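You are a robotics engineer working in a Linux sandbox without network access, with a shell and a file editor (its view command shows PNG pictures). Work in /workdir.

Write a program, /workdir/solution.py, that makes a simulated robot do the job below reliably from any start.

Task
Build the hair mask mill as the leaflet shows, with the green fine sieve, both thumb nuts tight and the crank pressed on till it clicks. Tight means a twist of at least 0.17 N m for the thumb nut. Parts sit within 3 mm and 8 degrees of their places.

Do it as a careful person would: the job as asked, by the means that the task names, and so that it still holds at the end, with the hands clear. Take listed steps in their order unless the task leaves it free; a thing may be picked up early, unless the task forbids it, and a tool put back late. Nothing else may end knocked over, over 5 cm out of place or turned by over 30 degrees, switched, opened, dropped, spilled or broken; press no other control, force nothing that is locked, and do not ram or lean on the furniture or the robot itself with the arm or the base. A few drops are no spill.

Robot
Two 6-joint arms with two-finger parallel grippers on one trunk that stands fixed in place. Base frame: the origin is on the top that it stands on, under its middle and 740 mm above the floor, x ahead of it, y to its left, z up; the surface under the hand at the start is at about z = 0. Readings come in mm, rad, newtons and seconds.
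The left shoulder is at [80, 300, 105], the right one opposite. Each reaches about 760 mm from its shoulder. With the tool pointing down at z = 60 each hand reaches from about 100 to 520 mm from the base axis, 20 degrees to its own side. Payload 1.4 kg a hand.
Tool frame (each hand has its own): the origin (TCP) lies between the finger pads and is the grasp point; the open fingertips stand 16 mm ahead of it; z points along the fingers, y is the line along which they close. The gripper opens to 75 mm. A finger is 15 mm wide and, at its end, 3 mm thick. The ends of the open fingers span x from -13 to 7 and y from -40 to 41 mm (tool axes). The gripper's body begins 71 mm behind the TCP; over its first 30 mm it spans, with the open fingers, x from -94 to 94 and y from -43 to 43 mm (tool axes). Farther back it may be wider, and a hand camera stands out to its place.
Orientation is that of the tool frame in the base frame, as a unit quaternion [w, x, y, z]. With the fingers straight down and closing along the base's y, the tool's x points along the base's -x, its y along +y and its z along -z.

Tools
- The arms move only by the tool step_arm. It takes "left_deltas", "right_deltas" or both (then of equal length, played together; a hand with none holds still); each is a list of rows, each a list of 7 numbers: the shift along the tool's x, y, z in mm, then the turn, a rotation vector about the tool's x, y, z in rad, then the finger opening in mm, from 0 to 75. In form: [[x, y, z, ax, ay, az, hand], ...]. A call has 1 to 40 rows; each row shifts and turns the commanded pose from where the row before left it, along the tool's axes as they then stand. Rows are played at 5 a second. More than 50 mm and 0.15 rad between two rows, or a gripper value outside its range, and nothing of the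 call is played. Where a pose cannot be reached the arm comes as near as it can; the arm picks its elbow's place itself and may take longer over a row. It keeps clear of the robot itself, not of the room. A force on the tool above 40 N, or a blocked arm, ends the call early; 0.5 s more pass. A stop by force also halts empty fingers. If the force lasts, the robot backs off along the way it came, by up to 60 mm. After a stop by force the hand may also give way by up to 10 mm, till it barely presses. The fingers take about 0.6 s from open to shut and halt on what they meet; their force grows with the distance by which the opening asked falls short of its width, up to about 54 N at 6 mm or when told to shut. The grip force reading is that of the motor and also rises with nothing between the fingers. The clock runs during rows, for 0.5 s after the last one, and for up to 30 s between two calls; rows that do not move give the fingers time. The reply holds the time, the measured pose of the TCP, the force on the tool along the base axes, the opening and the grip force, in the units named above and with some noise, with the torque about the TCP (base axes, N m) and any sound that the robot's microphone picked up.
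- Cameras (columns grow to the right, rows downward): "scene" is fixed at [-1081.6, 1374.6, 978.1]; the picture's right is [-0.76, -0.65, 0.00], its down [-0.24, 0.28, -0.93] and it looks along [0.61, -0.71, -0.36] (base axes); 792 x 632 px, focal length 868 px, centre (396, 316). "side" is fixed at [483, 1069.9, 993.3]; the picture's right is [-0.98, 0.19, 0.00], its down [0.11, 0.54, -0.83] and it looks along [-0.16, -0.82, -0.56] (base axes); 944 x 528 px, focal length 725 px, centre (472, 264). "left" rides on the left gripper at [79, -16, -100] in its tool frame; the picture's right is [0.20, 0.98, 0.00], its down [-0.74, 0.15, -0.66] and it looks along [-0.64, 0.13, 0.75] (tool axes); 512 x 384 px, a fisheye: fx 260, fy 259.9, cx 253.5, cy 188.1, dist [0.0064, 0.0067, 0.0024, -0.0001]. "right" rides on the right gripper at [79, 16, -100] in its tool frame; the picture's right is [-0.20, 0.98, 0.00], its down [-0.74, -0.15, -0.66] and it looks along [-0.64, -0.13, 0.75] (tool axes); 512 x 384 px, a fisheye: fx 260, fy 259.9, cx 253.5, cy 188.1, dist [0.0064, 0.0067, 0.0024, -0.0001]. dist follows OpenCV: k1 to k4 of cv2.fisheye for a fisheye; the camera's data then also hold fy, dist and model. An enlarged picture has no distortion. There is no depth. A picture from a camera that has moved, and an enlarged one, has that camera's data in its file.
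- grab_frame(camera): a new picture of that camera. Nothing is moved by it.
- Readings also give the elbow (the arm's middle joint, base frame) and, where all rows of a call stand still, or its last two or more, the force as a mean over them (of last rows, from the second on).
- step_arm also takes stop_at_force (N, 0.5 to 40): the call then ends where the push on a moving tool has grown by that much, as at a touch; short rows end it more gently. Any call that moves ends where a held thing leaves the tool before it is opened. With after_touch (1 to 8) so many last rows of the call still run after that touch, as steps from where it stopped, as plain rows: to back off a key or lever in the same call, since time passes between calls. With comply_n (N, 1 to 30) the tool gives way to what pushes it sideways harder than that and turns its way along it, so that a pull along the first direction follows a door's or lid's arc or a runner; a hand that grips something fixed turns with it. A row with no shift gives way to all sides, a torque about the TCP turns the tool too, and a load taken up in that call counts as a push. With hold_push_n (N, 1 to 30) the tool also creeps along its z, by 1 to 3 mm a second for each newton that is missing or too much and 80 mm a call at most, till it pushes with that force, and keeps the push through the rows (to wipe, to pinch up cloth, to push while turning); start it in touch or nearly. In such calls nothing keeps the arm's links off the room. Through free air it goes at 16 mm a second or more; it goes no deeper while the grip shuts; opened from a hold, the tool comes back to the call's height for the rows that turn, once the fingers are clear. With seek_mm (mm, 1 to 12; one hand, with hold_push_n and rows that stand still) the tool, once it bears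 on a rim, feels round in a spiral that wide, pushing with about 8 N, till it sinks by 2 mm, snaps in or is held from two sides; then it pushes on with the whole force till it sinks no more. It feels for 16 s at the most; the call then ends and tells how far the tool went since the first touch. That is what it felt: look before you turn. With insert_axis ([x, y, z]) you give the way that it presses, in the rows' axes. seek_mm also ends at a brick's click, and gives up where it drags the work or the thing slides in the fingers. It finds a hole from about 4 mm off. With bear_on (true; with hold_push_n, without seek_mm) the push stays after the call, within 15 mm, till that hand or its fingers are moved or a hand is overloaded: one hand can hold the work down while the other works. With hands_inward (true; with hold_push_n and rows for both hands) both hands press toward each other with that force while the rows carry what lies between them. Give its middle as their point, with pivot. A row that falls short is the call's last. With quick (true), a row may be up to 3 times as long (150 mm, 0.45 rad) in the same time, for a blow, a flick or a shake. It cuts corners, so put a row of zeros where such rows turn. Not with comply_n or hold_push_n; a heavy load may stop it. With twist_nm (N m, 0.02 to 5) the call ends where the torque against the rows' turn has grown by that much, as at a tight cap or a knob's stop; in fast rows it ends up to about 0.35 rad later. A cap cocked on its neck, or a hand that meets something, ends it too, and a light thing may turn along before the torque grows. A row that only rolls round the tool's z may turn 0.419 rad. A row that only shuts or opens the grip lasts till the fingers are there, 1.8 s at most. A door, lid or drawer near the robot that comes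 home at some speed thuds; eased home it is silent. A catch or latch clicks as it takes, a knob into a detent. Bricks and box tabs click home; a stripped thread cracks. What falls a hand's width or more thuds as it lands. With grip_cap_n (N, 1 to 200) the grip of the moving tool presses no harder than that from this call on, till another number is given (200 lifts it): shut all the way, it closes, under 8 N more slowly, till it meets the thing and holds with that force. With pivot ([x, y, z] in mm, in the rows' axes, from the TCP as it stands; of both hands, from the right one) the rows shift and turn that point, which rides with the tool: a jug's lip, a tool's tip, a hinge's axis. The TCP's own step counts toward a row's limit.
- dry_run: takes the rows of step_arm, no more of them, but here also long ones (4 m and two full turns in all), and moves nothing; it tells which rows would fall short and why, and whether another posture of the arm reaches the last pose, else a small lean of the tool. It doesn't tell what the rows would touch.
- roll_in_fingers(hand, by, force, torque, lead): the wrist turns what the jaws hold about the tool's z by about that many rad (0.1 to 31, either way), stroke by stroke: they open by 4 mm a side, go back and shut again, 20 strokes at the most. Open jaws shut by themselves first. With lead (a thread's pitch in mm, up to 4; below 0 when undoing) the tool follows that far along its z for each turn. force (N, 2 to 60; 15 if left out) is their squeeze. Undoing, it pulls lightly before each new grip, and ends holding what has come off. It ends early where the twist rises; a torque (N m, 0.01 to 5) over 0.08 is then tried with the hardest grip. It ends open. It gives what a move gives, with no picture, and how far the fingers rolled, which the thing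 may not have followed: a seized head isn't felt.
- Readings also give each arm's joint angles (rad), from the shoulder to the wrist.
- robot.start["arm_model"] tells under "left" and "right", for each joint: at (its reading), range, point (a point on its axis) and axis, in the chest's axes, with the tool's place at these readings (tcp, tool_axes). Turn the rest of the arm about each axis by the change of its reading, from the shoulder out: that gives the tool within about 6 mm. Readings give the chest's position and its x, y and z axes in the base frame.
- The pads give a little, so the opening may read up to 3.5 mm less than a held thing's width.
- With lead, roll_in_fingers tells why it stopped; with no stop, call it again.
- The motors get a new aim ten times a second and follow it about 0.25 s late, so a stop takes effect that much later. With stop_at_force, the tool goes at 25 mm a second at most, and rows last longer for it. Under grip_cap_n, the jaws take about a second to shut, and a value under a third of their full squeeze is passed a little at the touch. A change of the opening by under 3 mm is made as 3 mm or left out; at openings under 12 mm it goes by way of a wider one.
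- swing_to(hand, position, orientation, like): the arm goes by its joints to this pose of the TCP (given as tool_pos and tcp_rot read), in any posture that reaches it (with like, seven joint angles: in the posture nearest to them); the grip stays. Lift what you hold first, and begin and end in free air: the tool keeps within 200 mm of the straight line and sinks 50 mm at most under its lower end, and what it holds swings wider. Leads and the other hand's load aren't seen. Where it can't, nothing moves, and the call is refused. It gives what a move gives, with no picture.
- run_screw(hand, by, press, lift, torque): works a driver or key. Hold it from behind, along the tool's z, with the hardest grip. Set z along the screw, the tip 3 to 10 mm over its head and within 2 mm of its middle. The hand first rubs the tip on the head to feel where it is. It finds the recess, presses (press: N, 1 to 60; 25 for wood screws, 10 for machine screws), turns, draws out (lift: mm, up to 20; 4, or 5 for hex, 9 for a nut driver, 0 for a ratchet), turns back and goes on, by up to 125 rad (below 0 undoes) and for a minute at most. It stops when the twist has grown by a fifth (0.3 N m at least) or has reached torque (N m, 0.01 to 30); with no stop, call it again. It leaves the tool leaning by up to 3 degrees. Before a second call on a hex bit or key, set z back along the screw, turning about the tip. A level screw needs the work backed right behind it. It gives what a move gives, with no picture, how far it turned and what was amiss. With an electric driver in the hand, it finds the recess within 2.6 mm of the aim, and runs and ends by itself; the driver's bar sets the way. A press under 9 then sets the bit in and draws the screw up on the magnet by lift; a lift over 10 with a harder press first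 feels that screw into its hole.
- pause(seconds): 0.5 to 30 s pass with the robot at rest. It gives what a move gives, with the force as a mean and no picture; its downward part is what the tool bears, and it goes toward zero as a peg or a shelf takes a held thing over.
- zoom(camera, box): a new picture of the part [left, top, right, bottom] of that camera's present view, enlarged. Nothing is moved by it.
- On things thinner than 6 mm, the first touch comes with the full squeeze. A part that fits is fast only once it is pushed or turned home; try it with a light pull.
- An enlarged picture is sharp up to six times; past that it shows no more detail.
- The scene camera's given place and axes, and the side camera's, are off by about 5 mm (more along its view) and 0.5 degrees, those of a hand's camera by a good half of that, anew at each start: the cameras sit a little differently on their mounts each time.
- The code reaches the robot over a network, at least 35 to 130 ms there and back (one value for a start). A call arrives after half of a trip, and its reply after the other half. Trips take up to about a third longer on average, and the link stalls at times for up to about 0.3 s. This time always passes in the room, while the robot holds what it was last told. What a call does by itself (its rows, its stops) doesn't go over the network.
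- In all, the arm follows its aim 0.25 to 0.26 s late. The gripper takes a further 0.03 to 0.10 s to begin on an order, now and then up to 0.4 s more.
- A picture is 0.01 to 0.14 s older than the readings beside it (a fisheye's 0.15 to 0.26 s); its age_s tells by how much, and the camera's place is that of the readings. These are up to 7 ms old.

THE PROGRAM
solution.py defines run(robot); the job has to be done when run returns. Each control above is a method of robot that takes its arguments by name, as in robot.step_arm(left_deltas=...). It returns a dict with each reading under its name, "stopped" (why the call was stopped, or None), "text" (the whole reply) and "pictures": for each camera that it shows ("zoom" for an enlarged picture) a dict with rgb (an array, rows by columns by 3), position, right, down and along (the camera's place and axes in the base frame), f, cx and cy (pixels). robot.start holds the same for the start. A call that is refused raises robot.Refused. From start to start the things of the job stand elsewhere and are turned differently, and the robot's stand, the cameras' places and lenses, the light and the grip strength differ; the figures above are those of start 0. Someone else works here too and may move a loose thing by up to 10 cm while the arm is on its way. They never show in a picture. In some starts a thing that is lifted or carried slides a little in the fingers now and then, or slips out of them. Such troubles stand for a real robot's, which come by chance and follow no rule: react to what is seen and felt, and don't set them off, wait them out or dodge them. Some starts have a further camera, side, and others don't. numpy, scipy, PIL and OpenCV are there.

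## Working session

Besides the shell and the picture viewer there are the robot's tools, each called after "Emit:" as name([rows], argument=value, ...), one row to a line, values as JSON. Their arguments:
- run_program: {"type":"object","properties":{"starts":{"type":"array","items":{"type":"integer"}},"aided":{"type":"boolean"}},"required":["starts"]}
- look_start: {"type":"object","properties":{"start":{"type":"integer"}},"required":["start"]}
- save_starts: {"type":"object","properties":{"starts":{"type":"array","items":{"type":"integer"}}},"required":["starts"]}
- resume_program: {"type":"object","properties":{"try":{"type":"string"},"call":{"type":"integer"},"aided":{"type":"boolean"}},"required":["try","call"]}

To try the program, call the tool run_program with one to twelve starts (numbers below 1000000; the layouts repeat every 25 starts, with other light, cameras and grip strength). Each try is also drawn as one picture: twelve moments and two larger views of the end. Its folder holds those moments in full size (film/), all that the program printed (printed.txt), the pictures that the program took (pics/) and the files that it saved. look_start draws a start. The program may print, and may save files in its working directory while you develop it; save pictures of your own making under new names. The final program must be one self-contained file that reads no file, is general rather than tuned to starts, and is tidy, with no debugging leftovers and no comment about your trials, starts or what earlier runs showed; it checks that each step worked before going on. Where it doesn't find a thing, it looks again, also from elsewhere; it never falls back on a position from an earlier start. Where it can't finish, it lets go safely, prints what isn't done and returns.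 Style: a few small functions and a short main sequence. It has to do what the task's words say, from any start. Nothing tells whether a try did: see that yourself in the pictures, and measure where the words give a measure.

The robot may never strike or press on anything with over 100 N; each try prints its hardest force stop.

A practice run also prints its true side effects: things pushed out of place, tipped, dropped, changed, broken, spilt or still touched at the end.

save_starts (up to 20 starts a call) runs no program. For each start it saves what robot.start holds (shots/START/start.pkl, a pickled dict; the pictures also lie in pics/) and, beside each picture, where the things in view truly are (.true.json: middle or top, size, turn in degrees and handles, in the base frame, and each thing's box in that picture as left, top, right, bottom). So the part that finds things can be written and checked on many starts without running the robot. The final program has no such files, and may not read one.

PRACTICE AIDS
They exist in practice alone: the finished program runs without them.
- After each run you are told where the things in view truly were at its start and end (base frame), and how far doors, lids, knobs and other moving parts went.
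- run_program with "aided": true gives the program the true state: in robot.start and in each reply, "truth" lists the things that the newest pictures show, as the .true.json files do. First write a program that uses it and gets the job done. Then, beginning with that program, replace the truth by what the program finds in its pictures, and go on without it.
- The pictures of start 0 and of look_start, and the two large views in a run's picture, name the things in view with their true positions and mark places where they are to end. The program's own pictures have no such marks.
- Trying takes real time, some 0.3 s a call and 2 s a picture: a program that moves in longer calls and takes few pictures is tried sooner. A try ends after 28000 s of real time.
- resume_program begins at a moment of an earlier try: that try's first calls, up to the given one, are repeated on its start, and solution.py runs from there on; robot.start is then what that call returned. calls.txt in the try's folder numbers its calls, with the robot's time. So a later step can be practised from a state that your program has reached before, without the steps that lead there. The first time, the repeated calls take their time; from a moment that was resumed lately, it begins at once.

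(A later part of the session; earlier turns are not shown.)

```bash
cd /workdir; grep -v "obs \|follow\|grip \|route" runs/023_start22/log.txt | cut -c1-200
```

```text
   0 resumed ['stopped', 'text', 't', 'left_tool_pos', 'left_tcp_rot', 'left_wrist_force', 'left_torque', 'left_gripper_width', 'left_grip_force', 'left_joint angles', 'left_elbow', 'right_tool_pos', 
 240 THREAD thumb nut true [230.0, -162.0, 153.0] y139.0 t1
 246  settle 0.71 -> 0.43 in 4
 248  rel thumb nut [-0.6  0.4 14.7 -0.1  0.4  0. ] true [229.0, -162.0, 152.0] y139.0 t1
 251  rel thumb nut [ 0.9 -0.2  6.   0.   0.   0. ] true [231.0, -162.0, 143.0] y139.0 t0
 251 LOWER_HOME thumb nut true [231.0, -162.0, 143.0] y139.0 t0
 251  rel thumb nut [ 0.9 -0.2  6.   0.   0.   0. ] true [231.0, -162.0, 143.0] y139.0 t0
 256  rel thumb nut [ 0.1 -0.2  6.5  0.   0.1  0. ] true [231.0, -162.0, 143.0] y139.0 t0
 256 TIGHTEN thumb nut true [231.0, -162.0, 143.0] y139.0 t0
 256  stroke right 10.0 168.0 0.2s
 260  rel thumb nut [ 0.2 -0.1  6.4  0.1  0.1  0. ] true [231.0, -162.0, 143.0] y139.0 t0
 269  rel thumb nut [ 0.3 -0.1  5.8  0.2  0.1  0. ] true [231.0, -162.0, 142.0] y-28.0 t0
 277  rel thumb nut [ 0.3 -0.1  5.4  0.2  0.2  0. ] true [231.0, -162.0, 142.0] y165.0 t0
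 285  rel thumb nut [ 0.3 -0.1  4.9  0.2  0.2  0. ] true [231.0, -162.0, 142.0] y-1.0 t0
 293  rel thumb nut [ 0.3 -0.1  4.5  0.3  0.1  0. ] true [231.0, -162.0, 141.0] y-169.0 t0
 301  rel thumb nut [ 0.2 -0.1  4.1  0.3  0.1  0. ] true [231.0, -162.0, 141.0] y28.0 t0
 309  rel thumb nut [ 0.2 -0.1  3.7  0.3  0.1  0. ] true [231.0, -162.0, 140.0] y-140.0 t0
 317  rel thumb nut [ 0.2 -0.1  3.2  0.3  0.  -0. ] true [231.0, -162.0, 140.0] y57.0 t0
 325  rel thumb nut [ 0.2 -0.1  2.7  0.3 -0.   0. ] true [231.0, -162.0, 139.0] y-111.0 t0
 333  rel thumb nut [ 0.2 -0.1  2.3  0.3 -0.1  0. ] true [231.0, -162.0, 139.0] y89.0 t0
 341  rel thumb nut [ 0.1 -0.1  1.8  0.4 -0.1 -0. ] true [231.0, -162.0, 138.0] y-78.0 t0
 349  rel thumb nut [ 0.1 -0.   1.3  0.4 -0.1  0. ] true [231.0, -162.0, 138.0] y120.0 t0
 358  rel thumb nut [ 0.1 -0.   0.9  0.4 -0.1 -0. ] true [232.0, -163.0, 137.0] y-48.0 t0
 367  rel thumb nut [ 0.  -0.   0.5  0.4 -0.1 -0. ] true [232.0, -163.0, 137.0] y147.0 t0
 370    !! step_arm ["right joints allow a turn about the tool's z of: [3.316, -1.047]", 'stopped in row 6 (right hand): the torque grew by the amount asked; the commanded pose is now the measured one
 375  rel thumb nut [-0.   0.2  0.   0.5 -0.2 -0. ] true [232.0, -163.0, 137.0] y122.0 t0
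 376 MOUNT thumb nut t=625 cpu=13
 376  plan thumb nut right z[ 0.12  0.12 -0.98] y[-0.71  0.71  0.  ] at [218.  45.  -0.] c0.1 -> right z[ 0.09  0.15 -0.98] y[-0.87  0.49 -0.  ] at [233. -39. 130.] c1.1 0.6s
 376  PICK thumb nut true [216.0, 41.0, 7.0] y-21.0 t0
 383   settle 0.88 -> 0.88 in 0
 388  FIT_ON thumb nut true [215.0, 39.0, 20.0] y-21.0 t1
 392   THREAD thumb nut true [231.0, -41.0, 153.0] y-5.0 t0
 403    settle 1.67 -> 0.45 in 9
 407    settle 0.94 -> 0.49 in 2
 409    rel thumb nut [-0.8 -0.5 13.3 -0.5  0.2  0. ] true [231.0, -43.0, 150.0] y-5.0 t1
 412    rel thumb nut [-0.7 -0.3  6.8  0.1 -0.4  0. ] true [231.0, -43.0, 143.0] y-5.0 t0
 412  LOWER_HOME thumb nut true [231.0, -43.0, 143.0] y-5.0 t0
 412   rel thumb nut [-0.7 -0.3  6.8  0.1 -0.4  0. ] true [231.0, -43.0, 143.0] y-5.0 t0
 417   rel thumb nut [-0.2  0.1  6.6  0.  -0.1  0. ] true [231.0, -43.0, 143.0] y-5.0 t0
 417  TIGHTEN thumb nut true [231.0, -43.0, 143.0] y-5.0 t0
 417   stroke right 10.0 168.0 0.3s
 420   rel thumb nut [-0.3 -0.1  6.7  0.1 -0.1  0. ] true [231.0, -43.0, 143.0] y-5.0 t0
 429   rel thumb nut [-0.2 -0.1  6.2  0.2 -0.1  0. ] true [231.0, -43.0, 142.0] y-172.0 t0
 437   rel thumb nut [-0.2 -0.1  5.7  0.2 -0.1  0. ] true [231.0, -43.0, 142.0] y20.0 t0
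 445   rel thumb nut [-0.2 -0.1  5.2  0.3 -0.1  0. ] true [231.0, -43.0, 142.0] y-147.0 t0
 453   rel thumb nut [-0.1 -0.1  4.8  0.3 -0.1  0. ] true [231.0, -43.0, 141.0] y47.0 t0
 461   rel thumb nut [-0.1 -0.1  4.2  0.3 -0.1  0. ] true [231.0, -43.0, 141.0] y-120.0 t0
 469   rel thumb nut [-0.1 -0.1  3.8  0.3 -0.   0. ] true [231.0, -42.0, 140.0] y76.0 t0
 477   rel thumb nut [-0.  -0.1  3.2  0.3 -0.1  0. ] true [231.0, -42.0, 140.0] y-91.0 t0
 485   rel thumb nut [-0.  -0.1  2.8  0.3 -0.1  0. ] true [231.0, -42.0, 139.0] y106.0 t0
 493   rel thumb nut [ 0.  -0.1  2.2  0.4 -0.1 -0. ] true [231.0, -42.0, 139.0] y-61.0 t0
 501   rel thumb nut [ 0.  -0.1  1.7  0.4 -0.   0. ] true [231.0, -42.0, 138.0] y136.0 t0
 510   rel thumb nut [ 0.1 -0.1  1.3  0.4 -0.   0. ] true [231.0, -42.0, 138.0] y-32.0 t0
 519   rel thumb nut [ 0.1 -0.1  0.9  0.4 -0.   0. ] true [231.0, -42.0, 137.0] y162.0 t0
 528   rel thumb nut [ 0.1 -0.1  0.5  0.4 -0.1 -0. ] true [231.0, -42.0, 137.0] y-5.0 t0
 531     !! step_arm ["right joints allow a turn about the tool's z of: [3.142, -1.047]", 'stopped in row 7 (right hand): the torque grew by the amount asked; the commanded pose is now the measured on
 536   rel thumb nut [ 0.1 -0.1  0.4  0.4 -0.  -0. ] true [231.0, -42.0, 137.0] y-27.0 t0
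 537 MOUNT spacer ring t=906 cpu=32
 537  plan spacer ring right z[ 0.11 -0.32 -0.94] y[ 0.95  0.32 -0.  ] at [ 388. -405.   -0.] c0.4 -> right z[ 0.34  0.01 -0.94] y[-0.02  1.    0.  ] at [234. -99. 130.] c0.5 0.6s
 537  PICK spacer ring true [382.0, -408.0, 5.0] y-160.0 t0
 545   settle 0.42 -> 0.42 in 0
 550  FIT_ON spacer ring true [384.0, -408.0, 22.0] y-160.0 t0
 554   THREAD spacer ring true [230.0, -104.0, 164.0] y-88.0 t1
 558    settle 1.34 -> 0.65 in 2
 560    rel spacer ring [ 0.6 -1.4 24.4 -0.3 -0.2  0. ] true [229.0, -103.0, 159.0] y-90.0 t2
 563    rel spacer ring [-0.9  0.  15.  -1.7 -1.9  0. ] true [231.0, -101.0, 149.0] y-90.0 t4
 563  LOWER_HOME spacer ring true [231.0, -101.0, 149.0] y-90.0 t4
 563   rel spacer ring [-0.9  0.  15.  -1.7 -1.9  0. ] true [231.0, -101.0, 149.0] y-90.0 t4
 569   rel spacer ring [-0.6 -0.2 -0.   0.3 -0.1 -0. ] true [231.0, -102.0, 134.0] y-90.0 t0
 569 MOUNT crank t=946 cpu=38
 569  plan crank left z[-0.54 -0.13 -0.83] y[ 0.23 -0.97  0.  ] at [91. 25. 10.] c0.4 -> left z[-0.62  0.   -0.79] y[ 0.  1. -0.] at [140. 101.   3.] c0.1 0.3s
 569  PICK crank true [105.0, 43.0, 10.0] y103.0 t90
 573   find crank True [89. 25. 10.] true [105.0, 43.0, 10.0] y103.0 t90 0.4s
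 577   settle 1.37 -> 1.37 in 0
 582  SET_DOWN crank true [104.0, 43.0, 31.0] y103.0 t90
 589  plan crank right z[ 0.    0.34 -0.94] y[-1.  0.  0.] at [139. 101.   0.] c0.2 -> right z[-0.    0.34 -0.94] y[-1.   -0.01 -0.  ] at [234. -99. 139.] c1.4 0.1s
 589  PICK crank true [142.0, 78.0, 19.0] y-86.0 t0
 593   find crank True [141. 102.  -0.] true [142.0, 78.0, 19.0] y-86.0 t0 0.5s
 597   settle 0.34 -> 0.34 in 0
 602  FIT_ON crank true [141.0, 75.0, 30.0] y-86.0 t1
 606   THREAD crank true [231.0, -121.0, 178.0] y-90.0 t1
 624    settle 2.20 -> 0.63 in 16
 642    settle 0.87 -> 0.60 in 16
 644    rel crank [ 0.9 -1.4 17.3 -1.  -0.1 -2.4] true [229.0, -122.0, 176.0] y-93.0 t1
 647    rel crank [-1.7  0.4  6.6 -2.7 -1.7 -2.3] true [231.0, -119.0, 166.0] y-93.0 t3
 647  LOWER_HOME crank true [231.0, -119.0, 166.0] y-93.0 t3
 647   rel crank [-1.7  0.4  6.6 -2.7 -1.7 -2.3] true [231.0, -119.0, 166.0] y-93.0 t3
 653   rel crank [-2.4 -0.   1.7 -1.1  5.6 -0.7] true [231.0, -120.0, 159.0] y-91.0 t7
 653 calls 653 pics 128 t 1058 wall 1677 cpu 51
```

```bash
cd /workdir; ls; wc -l src/*.py; cat solution.py; cat rig.py; cat dev.py; cat ed.py; cat exp.py; cat cfg.json
```

```text
__pycache__
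a.txt
an1.py
b.txt
bak
base.py
c2.pkl
c2.py
c3.py
c_finger.py
c_parts.py
cal.py
calib.py
cfg.json
col.py
d1.py
d2.py
d3.py
d4.py
d5.py
d6.py
dev.py
e1.py
e2.py
e3.py
ed.py
exp.py
geo.py
harness.py
kin.py
lay.py
mont.py
o1.py
o2.py
o3.py
o4.py
o5.py
o6.py
off.py
ov.py
p1.py
p2.py
p3.py
p4.py
p5.py
pics
rig.py
rp.py
runs
sc11.pkl
sc12.pkl
sc14.pkl
sc21.pkl
sc22.pkl
sc3.pkl
sc5.pkl
sc9.pkl
shots
solution.py
src
standfits.pkl
start0
sv11.pkl
sv12.pkl
sv14.pkl
sv21.pkl
sv22.pkl
sv3.pkl
sv5.pkl
sv9.pkl
svy.py
svy2.py
t1.py
t2.py
t3.py
t4.py
t5.py
vis.py
  190 src/1_geometry.py
  102 src/2_shapes.py
  132 src/3_camera.py
   47 src/4_filter.py
  235 src/5_arm.py
  223 src/6_scene.py
  207 src/7_planning.py
  258 src/8_skills.py
   33 src/9_main.py
 1427 total
import sys;sys.path.insert(0,'/workdir')
import rig,exp
def run(robot): rig.run(robot,exp.main)
"""dev rig: loads src into module mill, logs, checkpoints"""
import sys,types,pickle,json,time,os,traceback,io,glob
sys.path.insert(0,'/workdir')
import numpy as np,cv2,dev
np.set_printoptions(precision=2,suppress=True,linewidth=220)
mill=types.ModuleType('mill');sys.modules['mill']=mill;dev.load(mill.__dict__)
m=mill
NAMES={'stand':'mill stand','cup':'catch cup','hopper':'mill hopper','paddle':'mill paddle'}
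class Tap:
    def __init__(s,robot,n=0):
        s._r=robot;s.start=robot.start;s.Refused=robot.Refused;s.n=n;s.truth=robot.start.get('truth');s.last=robot.start;s.t=0;s.pics=0
    def __getattr__(s,k):
        f=getattr(s._r,k)
        def g(**kw):
            r=f(**kw);s.n+=1
            if r.get('truth'): s.truth=r['truth']
            if 't' in r: s.t=r['t'];s.last=r
            s.pics+=k in('zoom','grab_frame')
            if r.get('stopped') or 'ound' in r['text'] or 'out of reach' in r['text']: say('!!',k,[l for l in r['text'].split('\n') if not l.startswith(('left_','right_','chest','t:','truth'))])
            return r
        return g
R=None;LOG=None;DEPTH=[0]
def say(*a,loud=False):
    line=f'{R.n if R else 0:4d} '+' '*DEPTH[0]+' '.join(str(x) for x in a)
    if LOG: LOG.write(line+'\n');LOG.flush()
    if loud or not LOG: print(line)
def consts():
    C={}
    for i,k in enumerate(m.KIT):
        C[f'k{i}']=k;C[f's{i}']=k.shape
        for j,g in enumerate([*k.grips,*k.tumbles]): C[f'g{i}_{j}']=g
    return C
def dumps(obj):
    ids={id(v):k for k,v in consts().items()};ids[id(R)]='robot';f=io.BytesIO()
    class Pk(pickle.Pickler):
        def persistent_id(s,o): return ids.get(id(o))
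    Pk(f).dump(obj);return f.getvalue()
def loads(b):
    C=consts();C['robot']=R
    m.Arm.clicks=0
    class Un(pickle.Unpickler):
        def persistent_load(s,k): return C[k]
    return Un(io.BytesIO(b)).load()
def checkpoint(tag,*obj):
    if R is None or not hasattr(R,'_r'): return
    os.makedirs('ck',exist_ok=True);open(f'ck/{R.n:04d}_{tag}.pkl','wb').write(dumps(obj))
def wrap(owner,name,before=None,after=None):
    f=getattr(owner,name,None)
    if f is None: return
    def g(*a,**k):
        if before: before(*a,**k)
        DEPTH[0]+=1;t=time.process_time();n=R.n if R else 0
        try: r=f(*a,**k)
        except m.Trouble as e:
            DEPTH[0]-=1
            if not hasattr(e,'told'): e.told=1;say('TROUBLE in',name,e)
            raise
        DEPTH[0]-=1
        if after: after(r,time.process_time()-t,(R.n if R else 0)-n,*a,**k)
        return r
    setattr(owner,name,g)
def p6(T):
    v=m.untwist(T);return np.r_[v[:3],np.degrees(v[3:])].round(1)
def truth(part):
    ts=[t for t in (R.truth or []) if t['name']==NAMES.get(part.kind.name,part.kind.name)]
    if not ts or part.place is None: return None
    return min(ts,key=lambda t:m.norm(part.pose()[:3,3]-t['centre']))
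def tr(part):
    t=truth(part);return '' if t is None else f"true {t['centre']} y{t['yaw']} t{t.get('tilt')}"
def overlay(scene,pic):
    im=pic.rgb[...,::-1].copy();eye=m.inv(pic.arm.camera(scene.belief.x,pic.q))
    for p in scene.known():
        T=eye@p.pose()
        if not pic.shows(m.apply(T,p.shape.points[::10])).any(): continue
        X=m.apply(T,m.visible_edges(p.shape,T,scene.screens(pic,p))[:,:3])
        for u in pic.project(X[pic.shows(X)]): cv2.circle(im,tuple(np.round(u*8).astype(int)),5,(0,0,255),-1,cv2.LINE_AA,3)
    return im
LAST={}
def instrument():
    def fit_after(r,t,n,sc,part,pics,*a,**k): LAST['fit']=r.score;LAST.setdefault('fits',[]).append(round(float(r.score),2))
    wrap(m.Scene,'fit',None,fit_after)
    def ob_before(sc,part,pics,*a,**k):
        LAST['fits']=[];LAST['before']=part.seen_in(pics[0])[0](sc.belief.x)
        if CFG.get('keep') and len(pics)>1 and LAST.get('kept') is not pics:
            LAST['kept']=pics;import copy;s2=copy.copy(sc);s2.room=s2.free=None;checkpoint('look',s2,part,pics)
    def ob_after(r,t,n,sc,part,pics,*a,**k):
        if sc.room is None: return
        T=part.seen_in(pics[0])[0](sc.belief.x);d=m.apply(T-LAST['before'],part.shape.middle)
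        say('obs',part.kind.name,r,LAST['fits'],'move',d.round(1),p6(m.inv(LAST['before'])@T)[3:],f'{t:.1f}s')
        LAST['pics']=pics,sc
    wrap(m.Scene,'observe',ob_before,ob_after)
    wrap(m.Scene,'find',None,lambda r,t,n,sc,part,pics:say('find',part.kind.name,r,part.pose()[:3,3].round(0) if r else '',tr(part),f'{t:.1f}s'))
    wrap(m.Arm,'settle',lambda arm,*a:LAST.update(miss=arm.miss(*a[:3])),lambda r,t,n,arm,*a:say('settle',f"{LAST['miss']:.2f} -> {arm.miss(*a[:3]):.2f} in {n}"))
    def nudged(r,t,n,arm,step):
        if LOG: open('nudges.txt','a').write(json.dumps([arm.name,*(np.degrees(v).round(3).tolist() for v in (step,arm.q-LAST['q'],LAST['kick'],arm.lag,LAST['aim']-LAST['q']))])+'\n')
    wrap(m.Arm,'nudge',lambda arm,step:LAST.update(q=arm.q,kick=arm.kick.copy(),aim=arm.aim),nudged)
    wrap(m.Arm,'grip',None,lambda r,t,n,arm,o,**k:say('grip',o,'->',arm.width,R.last[arm.name+'_grip_force']))
    wrap(m.Arm,'follow',None,lambda r,t,n,arm,c,*a,**k:say('follow',arm.name,np.array(c[-1]),'err',np.degrees(arm.q-c[-1]).round(1),'F',R.last[arm.name+'_wrist_force']))
    def hs(h): return f"{h.arm.name} z{(h.pose@h.grip.tool)[:3,2]} y{(h.pose@h.grip.tool)[:3,1]} at {h.pose[:3,3].round(0)} c{h.cost:.1f}"
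    wrap(m,'plan',None,lambda r,t,n,sc,part,*a:say('plan',part.kind.name,hs(r[0]),'->',hs(r[1]),f'{t:.1f}s'))
    wrap(m,'longest_stroke',None,lambda r,t,n,*a:say('stroke',r[0].arm.name,np.degrees(np.arccos(-r[0].grip.tool[2,2])).round(),np.degrees(np.ptp(r[1])).round(),f'{t:.1f}s'))
    wrap(m.Space,'route',None,lambda r,t,n,*a:say('route',len(r),f'{t:.1f}s'))
    def snap(*a,**k):
        if 'pics' in LAST and LOG:
            pics,sc=LAST.pop('pics');os.makedirs('ov',exist_ok=True)
            cv2.imwrite(f'ov/{LAST["n"]:04d}.jpg',np.hstack([np.pad(i,((0,512-i.shape[0]),(0,0),(0,0))) for i in (overlay(sc,p) for p in pics)]))
        LAST['n']=R.n+2
    if CFG.get('overlay',1):
        wrap(m,'look',snap);wrap(m.Arm,'send',lambda *a,**k:snap() if 'pics' in LAST else None);LAST['snap']=snap
    for name in ('pick','fit_on','thread','set_down','lower_home','tighten','press_home'):
        wrap(m,name,lambda sc,part,*a,name=name:(checkpoint(name,sc,part,*a),say(name.upper(),part.kind.name,tr(part))))
    wrap(m,'height',None,lambda r,t,n,sc,part,seat:say('rel',part.kind.name,p6(m.inv(part.twin(sc.stand.pose()@seat,part.pose()))@part.pose()),tr(part)))
    wrap(m,'mount',lambda sc,part:(checkpoint('mount%d'%sc.parts.index(part),sc,part),say('MOUNT',part.kind.name,f't={R.t:.0f} cpu={time.process_time():.0f}')))
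CFG={}
def run(robot,main=None):
    global R,LOG
    CFG.update(json.load(open('/workdir/cfg.json')))
    R=Tap(robot);LOG=open('log.txt','w');instrument();t0=time.time()
    try:
        if robot.start.get('t',1)>.5:
            say('resumed',list(robot.start),robot.start.get('t'))
            src=min(CFG['from'],key=lambda d:abs(call_time(*d)-robot.start.get('t',0)))
            R.n=src[1];f=sorted(glob.glob(f'/workdir/runs/{src[0]}/ck/{src[1]:04d}_{src[2]}*.pkl'))[-1]
            main(*loads(open(f,'rb').read()))
        else: m.run(R)
    except (Exception,SystemExit) as e:
        say('END',traceback.format_exc() if not isinstance(e,m.Trouble) else e,loud=True)
    finally:
        if 'snap' in LAST: LAST['snap']()
        say(f'calls {R.n} pics {R.pics} t {R.t:.0f} wall {time.time()-t0:.0f} cpu {time.process_time():.0f}',loud=True)
def call_time(run,n,*a):
    return float([l.split()[1] for l in open(f'/workdir/runs/{run}/calls.txt') if l.split()[0]==str(n)][0])
import glob,os,pickle,sys
def source(): return '\n\n'.join(open(f).read() for f in sorted(glob.glob('/workdir/src/*.py')))
def load(g):
    for f in sorted(glob.glob('/workdir/src/*.py')): exec(compile(open(f).read(),f,'exec'),g)
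def sub(f,a,b):
    s=open(f).read(); assert s.count(a)==1,(f,a,s.count(a)); open(f,'w').write(s.replace(a,b))
def between(f,a,b,new):
    s=open(f).read(); i=s.index(a); j=s.index(b,i) if b else len(s); open(f,'w').write(s[:i]+new+s[j:])
G,S,C,F,A,SC,P,K,M=['src/%s.py'%n for n in ('1_geometry','2_shapes','3_camera','4_filter','5_arm','6_scene','7_planning','8_skills','9_main')]
import rig
from rig import m,say
import numpy as np
def main(scene,part,hold,seat,mouth,guide,tol):
    hold.seat=seat
    m.thread(scene,part,hold,seat,mouth,guide,tol)
    m.lower_home(scene,part,hold)
    m.tighten(scene,part,seat)
    for p in scene.parts[scene.parts.index(part)+1:]:
        m.mount(scene,p)
{"from":[["018_start22",240,"start_nut"]],"keep":0}
```

```bash
cd /workdir; cat src/1_*.py src/2_*.py src/3_*.py
```

```text
"""Build the hair mask mill with two soft arms, guided by the hand cameras.

Lengths are in mm and angles in rad. A pose is a 4 x 4 matrix.
"""
import functools
import itertools
from dataclasses import dataclass

import cv2
import numpy as np
from scipy.linalg import block_diag
from scipy.ndimage import binary_erosion
from scipy.spatial import ConvexHull, cKDTree
from scipy.spatial.transform import Rotation

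DEG = np.pi / 180
norm = np.linalg.norm


class Trouble(Exception):
    """A step did not work out."""


# ---------------------------------------------------------------- poses

def shift(x=0.0, y=0.0, z=0.0):
    T = np.eye(4)
    T[:3, 3] = x, y, z
    return T


def turn(axis, angle):
    i, j = {"x": (1, 2), "y": (2, 0), "z": (0, 1)}[axis]
    T = np.eye(4)
    T[i, i] = T[j, j] = np.cos(angle)
    T[j, i] = np.sin(angle)
    T[i, j] = -T[j, i]
    return T


def twist(v):
    """The pose of a shift and a rotation vector."""
    T = shift(*v[:3])
    T[:3, :3] = cv2.Rodrigues(np.array(v[3:], float))[0]
    return T


def untwist(T):
    return np.r_[T[:3, 3], Rotation.from_matrix(T[:3, :3]).as_rotvec()]


def about(point, T):
    """A motion T carried out about a point."""
    return shift(*point) @ T @ shift(*-np.array(point))


def inv(T):
    out = np.eye(4)
    out[:3, :3] = T[:3, :3].T
    out[:3, 3] = -T[:3, 3] @ T[:3, :3]
    return out


def apply(T, points):
    return np.asarray(points, float) @ T[:3, :3].T + T[:3, 3]


def unit(v):
    return v / (norm(v, axis=-1, keepdims=True) + 1e-12)


def slopes(function, x, step=1e-5):
    """The Jacobian of a function at x."""
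    y = function(x)
    return np.stack([(function(x + d) - y) / step for d in np.eye(len(x)) * step], -1)


# ---------------------------------------------------------------- shapes
# An edge sample is a row: point, tangent, the normals of its two faces, and whether it is a crease.

class Lathe:
    """A profile of (r, z) corners swept round a point or round a core rectangle."""

    def __init__(self, profile, at=np.eye(4), core=(0, 0), hole=False):
        self.profile, self.core = np.array(profile, float), np.array(core, float)
        self.at, self.hole = at, hole
        self.low = self.profile[:, 1].min()
        cells = np.round((self.profile - [0, self.low]) * 10 + [0, 1]).astype(np.int32)
        self.section = cv2.fillPoly(np.zeros(cells.max(0)[::-1] + 2, np.uint8), [cells], 1)

    def holds(self, points):
        X = apply(inv(self.at), points)
        r = norm(np.maximum(abs(X[:, :2]) - self.core, 0), axis=1)
        rows, columns = self.section.shape
        return self.section[np.clip((X[:, 2] - self.low) * 10 + 1.5, 0, rows - 1).astype(int),
                            np.minimum(r * 10 + .5, columns - 1).astype(int)] > 0

    def ring(self, angles):
        out = np.c_[np.cos(angles), np.sin(angles), 0 * angles]
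        return np.sign(out) * [*self.core, 0], out

    def edges(self):
        up, rows = np.array([0, 0, 1.]), []
        runs = np.roll(self.profile, -1, 0) - self.profile
        faces = unit(runs[:, ::-1] * [1, -1])

        def normal(k, out):
            return out * faces[k, 0] + up * faces[k, 1]

        for k, ((r, z), (dr, dz)) in enumerate(zip(self.profile, runs)):
            if r > 0:
                centre, out = self.ring(midpoints(4 * np.clip(int(r * .8), 1, 16)) * 2 * np.pi)
                for axis, sign in itertools.product((0, 1), (1, -1)):
                    along = np.outer(midpoints(self.core[axis]) * 2 - 1, np.eye(3)[axis] * self.core[axis])
                    side = np.eye(3)[1 - axis] * sign
                    centre = np.r_[centre, along + side * self.core[1 - axis]]
                    out = np.r_[out, along * 0 + side]
                rows.append(np.c_[centre + out * r + up * z, np.cross(up, out), normal(k - 1, out),
                                  normal(k, out), np.full(len(out), faces[k - 1] @ faces[k] < .75)])
            if abs(faces[k, 0]) > .3 and 2 * r + dr > 0:
                angles = midpoints(48) * 2 * np.pi
                centre, out = self.ring(angles)
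                before, after = (normal(k, self.ring(angles + d)[1]) for d in (-np.pi / 48, np.pi / 48))
                for t in midpoints(np.hypot(dr, dz) / 2):
                    rows.append(np.c_[centre + out * (r + t * dr) + up * (z + t * dz),
                                      unit(out * dr + up * dz), before, after, np.zeros(48)])
        E, R = np.concatenate(rows), self.at[:3, :3]
        N = -R if self.hole else R
        return np.c_[apply(self.at, E[:, :3]), E[:, 3:6] @ R.T, E[:, 6:9] @ N.T, E[:, 9:12] @ N.T, E[:, 12]]


class Block:
    """The convex hull of some corners."""
    hole = False

    def __init__(self, corners):
        self.hull = ConvexHull(corners)

    def holds(self, points):
        planes = self.hull.equations
        return (points @ planes[:, :3].T + planes[:, 3] < 0).all(1)

    def edges(self):
        hull, rows = self.hull, []
        for f, g in ((f, g) for f, others in enumerate(hull.neighbors) for g in others if f < g):
            m, n = hull.equations[[f, g], :3]
            if m @ n < .97:
                a, b = hull.points[np.intersect1d(hull.simplices[f], hull.simplices[g])]
                rows += [np.r_[a + t * (b - a), unit(b - a), m, n, m @ n < .75] for t in midpoints(norm(b - a) / 2)]
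        return np.array(rows)


class Shape:
    """Solids and holes, laid over one another in turn."""

    def __init__(self, tinted, *others):
        self.solids = [*tinted, *others]
        self.edges = np.concatenate([solid.edges() for solid in self.solids])
        patch = np.concatenate([solid.edges()[:, :3] for solid in tinted])
        self.patch = patch[ConvexHull(patch).vertices]
        self.points = self.edges[:, :3]
        self.low, self.high = self.points.min(0), self.points.max(0)
        self.middle = self.points.mean(0)
        self.radius = norm(self.points - self.middle, axis=1).max()

    def holds(self, points):
        near = ((points > self.low - .5) & (points < self.high + .5)).all(-1)
        X = points[near]
        inside = np.zeros(len(X), bool)
        for solid in self.solids:
            inside = inside & ~solid.holds(X) if solid.hole else inside | solid.holds(X)
        near[near] = inside
        return near


def midpoints(count):
    count = int(np.ceil(count))
    return (np.arange(count) + .5) / max(count, 1)


def tube(outer, z0, z1, inner=0):
    return [(inner, z0), (outer, z0), (outer, z1), (inner, z1)]


def pin(r, z0, z1, chamfer):
    return [(0, z0), (r, z0), (r, z1 - chamfer), (r - chamfer, z1), (0, z1)]


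def box(xs, ys, zs):
    return list(itertools.product(xs, ys, zs))
# ---------------------------------------------------------------- the kit and the gripper
# A part's origin is the middle of its underside. The first solids of a shape have the part's own colour.

POST_X, STUD_TOP, FINGERTIP = 60, 140, 15
POST = [(0, 14.5), (6.95, 14.5), (6.95, 112.2), *pin(2.93, 112.2, STUD_TOP, 1)[1:]]
STAND = Shape([Lathe([(0, 3.5), (18.2, 3.5), (18.2, 13.3), (17, 14.5), (0, 14.5)], core=(61.5, 27.4))],
              Lathe(tube(29.9, 14.5, 19.3, 27.4)), Lathe(POST, shift(-POST_X)), Lathe(POST, shift(POST_X)))
CUP = Shape([Lathe([(0, 0), (25, 0), (29, 58), (26.85, 58), (23, 3), (0, 3)])])
HOPPER = Shape([Lathe([(21.9, 0), (30, 0), (30, 16), (45, 46), (41.8, 46), (26.9, 16), (26.9, 3), (21.9, 3)]),
                *(Block(box((43 * s, 72 * s), (-11, 11), (38, 46))) for s in (1, -1))],
               *(Lathe(tube(3.63, 38, 46), shift(x), hole=True) for x in (-POST_X, POST_X)))
SIEVE = Shape([Lathe(tube(26, 0, 3, 23.5)), Lathe(pin(3.8, 3, 26, 1.35))], Lathe(tube(23.5, 0, 2.7)))
PADDLE = Shape([Lathe(tube(8, 0, 35)), Lathe(pin(4.6, 35, 72, 1.3)),
                *(Block(apply(turn("z", a * DEG) @ shift(z=5.8) @ turn("x", 53 * DEG),
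                              box((6, 23.4), (-6.2, 6.2), (-1.3, 1.3)))) for a in (0, 120, 240))])
BAR = Shape([Block(box((-73, 73), (-12, 12), (0, 10)))],
            *(Lathe(tube(r, 0, 10), shift(x), hole=True) for x, r in ((-POST_X, 3.6), (0, 5.5), (POST_X, 3.6))))
NUT = Shape([Lathe([(3.5, 0), (7, 0), (7, 3), (11.2, 3), (11.2, 13), (10.7, 14), (3.5, 14)])])
RING = Shape([Lathe([(5.5, 0), (10.25, 0), (10.25, 8.4), (9.65, 9), (6.3, 9), (5.5, 8.2)])])
CRANK = Shape([Block([(x + r * np.cos(a), s * (9.4 - r + r * np.sin(a)), z) for s in (1, -1) for z in (0, 13.8)
                      for x, r, first in ((37, 9, 0), (-6.8, 3.2, 90))
                      for a in np.linspace(first, first + 90, 5) * DEG])],
              Lathe([(0, 14.8), (7.55, 14.8), (10.1, 19.8), (10.1, 33), (7.55, 38), (0, 38)], shift(36.2)))
BODY = Shape([Block(box((-92, 10), (-50, 50), (-95, -58)))])


def finger_blocks(side, opening):
    tip, knee, root = (box((back, 7), side * (opening / 2 + np.array(thickness)), [z]) for back, thickness, z in
                       ((-5.7, (.25, 2.9), FINGERTIP), (-25.8, (.25, 7.5), -11.6), (-71, (4.7, 25), -54.1)))
    return [Block(tip + knee), Block(knee + root)]


@functools.cache
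def fingers(opening):
    return Shape(finger_blocks(1, opening) + finger_blocks(-1, opening))


@dataclass(eq=False)
class Grip:
    """The tool's pose in a part's frame, the width it holds, the width it opens to and how awkward it is."""
    tool: np.ndarray
    width: float
    opening: float
    cost: float
    tilt: np.ndarray = None  # for a grip that only turns a part up: how far short of upright it sets it down


def grips(x, low, width, headings, cost=0., leans=(0, 10, 20, 30, 40, -15, -27)):
    """Grips from above with the fingertips down to a height; the tool leans about the line it closes along."""
    return [Grip(shift(x, 0, low + 4 * np.cos(lean) + 6 * abs(np.sin(lean))) @ turn("z", heading * DEG)
                 @ turn("y", np.pi - lean) @ shift(z=4 - FINGERTIP), width, min(width + 18, 75), cost + 2 * lean ** 2)
            for heading in headings for lean in np.array(leans) * DEG]


def knob_grips():
    """Grips on the crank as it lies on its side. They can turn it nearly upright, from where it drops onto its underside."""
    return [Grip(shift(36.2, 0, 27) @ turn("x", side * slant * DEG) @ turn("z", heading * DEG) @ turn("y", np.pi)
                 @ shift(z=5 - FINGERTIP), 20.2, 38, 0., about((0, 9.4 * side, 0), turn("x", -side * 18 * DEG)))
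            for side in (1, -1) for heading in (90, -90) for slant in (48, 56, 64, 78, 90, 105)]


UPRIGHT = (np.eye(4),)


@dataclass(eq=False)
class Kind:
    """A sort of part: how it looks, how it is held and where it goes on the stand."""
    name: str
    shape: Shape
    tint: callable          # about 1 for its colour, from a pixel's warmth, rosiness and lightness
    folds: int              # how many turns about its z look the same; 0 if all do
    grips: list = ()
    seats: list = ()        # its places in the stand's frame
    mouths: tuple = ()      # at what heights above its seat it has to be lined up, with which part and how closely
    rests: tuple = UPRIGHT  # the ways it may lie on the table
    tumbles: list = ()      # the grips for when it does not stand upright
    squeeze: float = 35
    proud: float = 0        # how far above its seat it stays until it is screwed or pressed home


THUMB_NUT = Kind("thumb nut", NUT, lambda warm, rosy, light: warm / .8, 0, grips(0, 3, 22.4, [0]),
                 [shift(-POST_X, 0, 130), shift(POST_X, 0, 130)], [(10, "stand", .5)], proud=6.2)
KIT = [
    Kind("stand", STAND, lambda warm, rosy, light: -warm / 1.25, 2),
    Kind("cup", CUP, lambda warm, rosy, light: rosy / .9, 0, grips(0, 45, 57.5, [0]),
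         [shift(z=14.5)], [(4.8, "stand", 1)], squeeze=20),
    Kind("hopper", HOPPER, lambda warm, rosy, light: (.3 - warm) / .42 * (light > -.9) * (warm > -.9), 2,
         grips(-62, 36, 22, [0]) + grips(-62, 36, 22, [180], 3), [shift(z=74)], [(28, "stand", .6)]),
    Kind("fine sieve", SIEVE, lambda warm, rosy, light: -rosy / .4, 0, grips(0, 12, 7.6, [0]),
         [shift(z=77)], [(13, "hopper", 1.2)]),
    Kind("paddle", PADDLE, lambda warm, rosy, light: -light / .9, 3, grips(0, 21, 16, range(0, 120, 15)),
         [shift(z=80) @ turn("z", -90 * DEG)], [(23, "fine sieve", .6)]),
    Kind("bridge bar", BAR, lambda warm, rosy, light: warm / .9, 2, grips(0, 1.8, 24, [0]) + grips(30, 1.8, 24, [0, 180], 2),
         [shift(z=120)], [(32, "paddle", .8), (20, "stand", .8)]),
    THUMB_NUT,
    THUMB_NUT,
    Kind("spacer ring", RING, lambda warm, rosy, light: -warm / 1.1 * (rosy < .4), 0, grips(0, 1.8, 20.5, [0]),
         [shift(z=130)], [(22, "paddle", .7)]),
    Kind("crank", CRANK, lambda warm, rosy, light: -rosy / .9, 1, grips(2, 2.5, 18.8, [0, 180]),
         [shift(z=139)], [(13, "paddle", .5)], (*UPRIGHT, *(shift(z=9.7) @ turn("x", s * 90 * DEG) for s in (1, -1))),
         knob_grips()),
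]
# ---------------------------------------------------------------- pictures

COMPASS = np.c_[np.cos(midpoints(16) * 2 * np.pi), np.sin(midpoints(16) * 2 * np.pi)]


class Picture:
    """A plain (fisheye) or enlarged (pinhole) picture of a hand camera."""

    def __init__(self, data, arm):
        self.rgb, self.arm, self.q, self.width = data["rgb"], arm, arm.q, arm.width
        self.size = np.array(self.rgb.shape[1::-1])
        self.focal = np.array([data["f"], data.get("fy", data["f"])])
        self.centre = np.array([data["cx"], data["cy"]]) - .5
        self.lens = np.r_[data["dist"][::-1], 1] if "dist" in data else None

    def project(self, X):
        if self.lens is None:
            scale = 1 / np.maximum(X[..., 2], 1e-3)
        else:
            r = np.hypot(X[..., 0], X[..., 1]) + 1e-9
            angle = np.arctan2(r, X[..., 2])
            scale = angle * np.polyval(self.lens, angle ** 2) / r
        return X[..., :2] * scale[..., None] * self.focal + self.centre

    def ray(self, pixel):
        x = (pixel - self.centre) / self.focal
        if self.lens is None:
            return unit(np.r_[x, 1])
        angle = norm(x)
        for _ in range(6):
            angle = norm(x) / np.polyval(self.lens, angle ** 2)
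        return np.r_[unit(x) * np.sin(angle), np.cos(angle)]

    def shows(self, X, border=4):
        u = self.project(X)
        return (u > border).all(-1) & (u < self.size - border).all(-1) & (X[..., 2] > .5 * norm(X, axis=-1))

    def smooth(self):
        """The picture with less grain and stronger colours."""
        image = cv2.GaussianBlur(self.rgb.astype(np.float32), (0, 0), 1.0)
        return 2 * image - image.mean(2, keepdims=True)

    def colours(self):
        """How warm, how rosy and how light each pixel is; all are 0 for the table's wood."""
        red, green, blue = np.log(cv2.GaussianBlur(self.rgb / self.arm.wood, (0, 0), .7) + .04).transpose(2, 0, 1)
        return 1.3 * red + green - 2.3 * blue, 2.3 * red - 3.6 * green + 1.3 * blue, (red + green + blue) / 3

    def wood(self, least):
        """Where the table shows. Glare makes it look less warm, nearly like the walls."""
        warm, rosy, light = self.colours
        return (cv2.GaussianBlur(warm, (0, 0), 1.5) > least) & (warm < .65) & (abs(rosy) < .3) & (light > -.8)

    def edge_peaks(self, pixels, normals, reach):
        """Strength (0 to 1) and place of the edges that cross each normal."""
        steps, image = np.arange(-reach - 2, reach + 3.), self.smooth
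        line = pixels[:, None] + normals[:, None] * steps[:, None]
        beside = (normals[:, ::-1] * [1, -1])[:, None]
        a, b, c = (cv2.remap(image, (line + k * beside).astype(np.float32), None, cv2.INTER_LINEAR,
                             borderMode=cv2.BORDER_REPLICATE) for k in (-1.5, 0, 1.5))
        colour, askew = (a + b + c) / 3, norm(c - a, axis=2)[:, 2:-2] / 3
        slope = norm(colour[:, 2:] - colour[:, :-2], axis=2) / 2
        a, b, c = slope[:, :-2], slope[:, 1:-1], slope[:, 2:]
        peak = (b > a) & (b >= c) & (askew < .6 * b)
        faint = .05 * (colour[:, 2:-2].mean(2) + 25)
        return peak * b ** 2 / (b ** 2 + faint ** 2), steps[2:-2] + peak * .5 * (a - c) / np.minimum(a - 2 * b + c, -1e-9)


def visible_edges(shape, T, screens):
    """The edge samples that a camera at the origin sees of a shape at T, past the (shape, pose) screens."""
    E = shape.edges
    sight = unit(inv(T)[:3, 3] - E[:, :3])
    a, b = (sight * E[:, 6:9]).sum(1), (sight * E[:, 9:12]).sum(1)
    facing = (a * b <= 0) | ((E[:, 12] > 0) & (a > 0) & (b > 0))
    E, sight = E[facing], sight[facing]
    steps = np.r_[.7, 1.3, np.arange(2, 20.), np.arange(20, 80, 1.7), np.linspace(80, norm(apply(T, shape.middle)), 40)]
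    rays = (E[:, :3] + .3 * unit(E[:, 6:9] + E[:, 9:12]))[:, None] + sight[:, None] * steps[:, None]
    hidden = shape.holds(rays).any(1)
    for screen, pose in screens:
        hidden[~hidden] = screen.holds(apply(inv(pose) @ T, rays[~hidden])).any(1)
    return E[~hidden]


class Outline:
    """The edges found in one picture near those of a shape."""

    def __init__(self, picture, edges, T, reach):
        self.picture, self.points = picture, edges[:, :3]
        X = apply(T, self.points)
        self.pixels = picture.project(X)
        along = picture.project(X + edges[:, 3:6] @ T[:3, :3].T * .1) - self.pixels
        self.normals = unit(along[:, ::-1] * [1, -1])
        self.scale = picture.focal[0] / norm(X, axis=1)
        self.strength, self.place = picture.edge_peaks(self.pixels, self.normals, int(2 * reach * self.scale.max()) + 3)

    def offsets(self, T):
        return ((self.picture.project(apply(T, self.points)) - self.pixels) * self.normals).sum(1)

    def match(self, T, reach):
        """For each sample: how well it lies on an edge, the miss in pixels, and the miss's weight."""
        spread = np.maximum(.6 * reach * self.scale, .9)
        miss = self.place - self.offsets(T)[:, None]
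        merit = self.strength * np.exp(-.5 * (miss / spread[:, None]) ** 2)
        best = np.arange(len(miss)), merit.argmax(1)
        return merit[best], miss[best], merit[best] / np.maximum(spread, .25 * self.scale) ** 2 / max(4, len(miss) / 30)


@dataclass
class Fit:
    """A pose, how well it lies on the edges (0 to 1), and their hold on it and their pull."""
    pose: np.ndarray
    score: float = 0.
    information: np.ndarray = None
    pull: np.ndarray = None


def fit_edges(pictures, shape, T, prior, stiffness, screens, reach):
    """Refine a shape's pose T in the camera's frame; a spring ties it to the prior pose."""
    for span in (reach, reach / 2, min(reach / 3, .8), .5):
        edges = visible_edges(shape, T, screens)
        shown = [(picture, edges[picture.shows(apply(T, edges[:, :3]))]) for picture in pictures]
        outlines = [Outline(picture, part, T, span) for picture, part in shown if len(part) > 5]
        if not outlines:
            return Fit(T)
        J = np.concatenate([slopes(lambda v: o.offsets(T @ twist(v)), np.zeros(6)) for o in outlines])
        for k in range(5):
            merit, miss, weight = np.concatenate([o.match(T, span * .85 ** k) for o in outlines], axis=1)
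            information = J.T @ (J * weight[:, None])
            pull = J.T @ (weight * miss) - stiffness @ untwist(inv(prior) @ T)
            T = T @ twist(np.linalg.solve(stiffness + information, pull))
    return Fit(T, merit.sum() / (len(merit) + 5), information, stiffness @ untwist(inv(prior) @ T))
```

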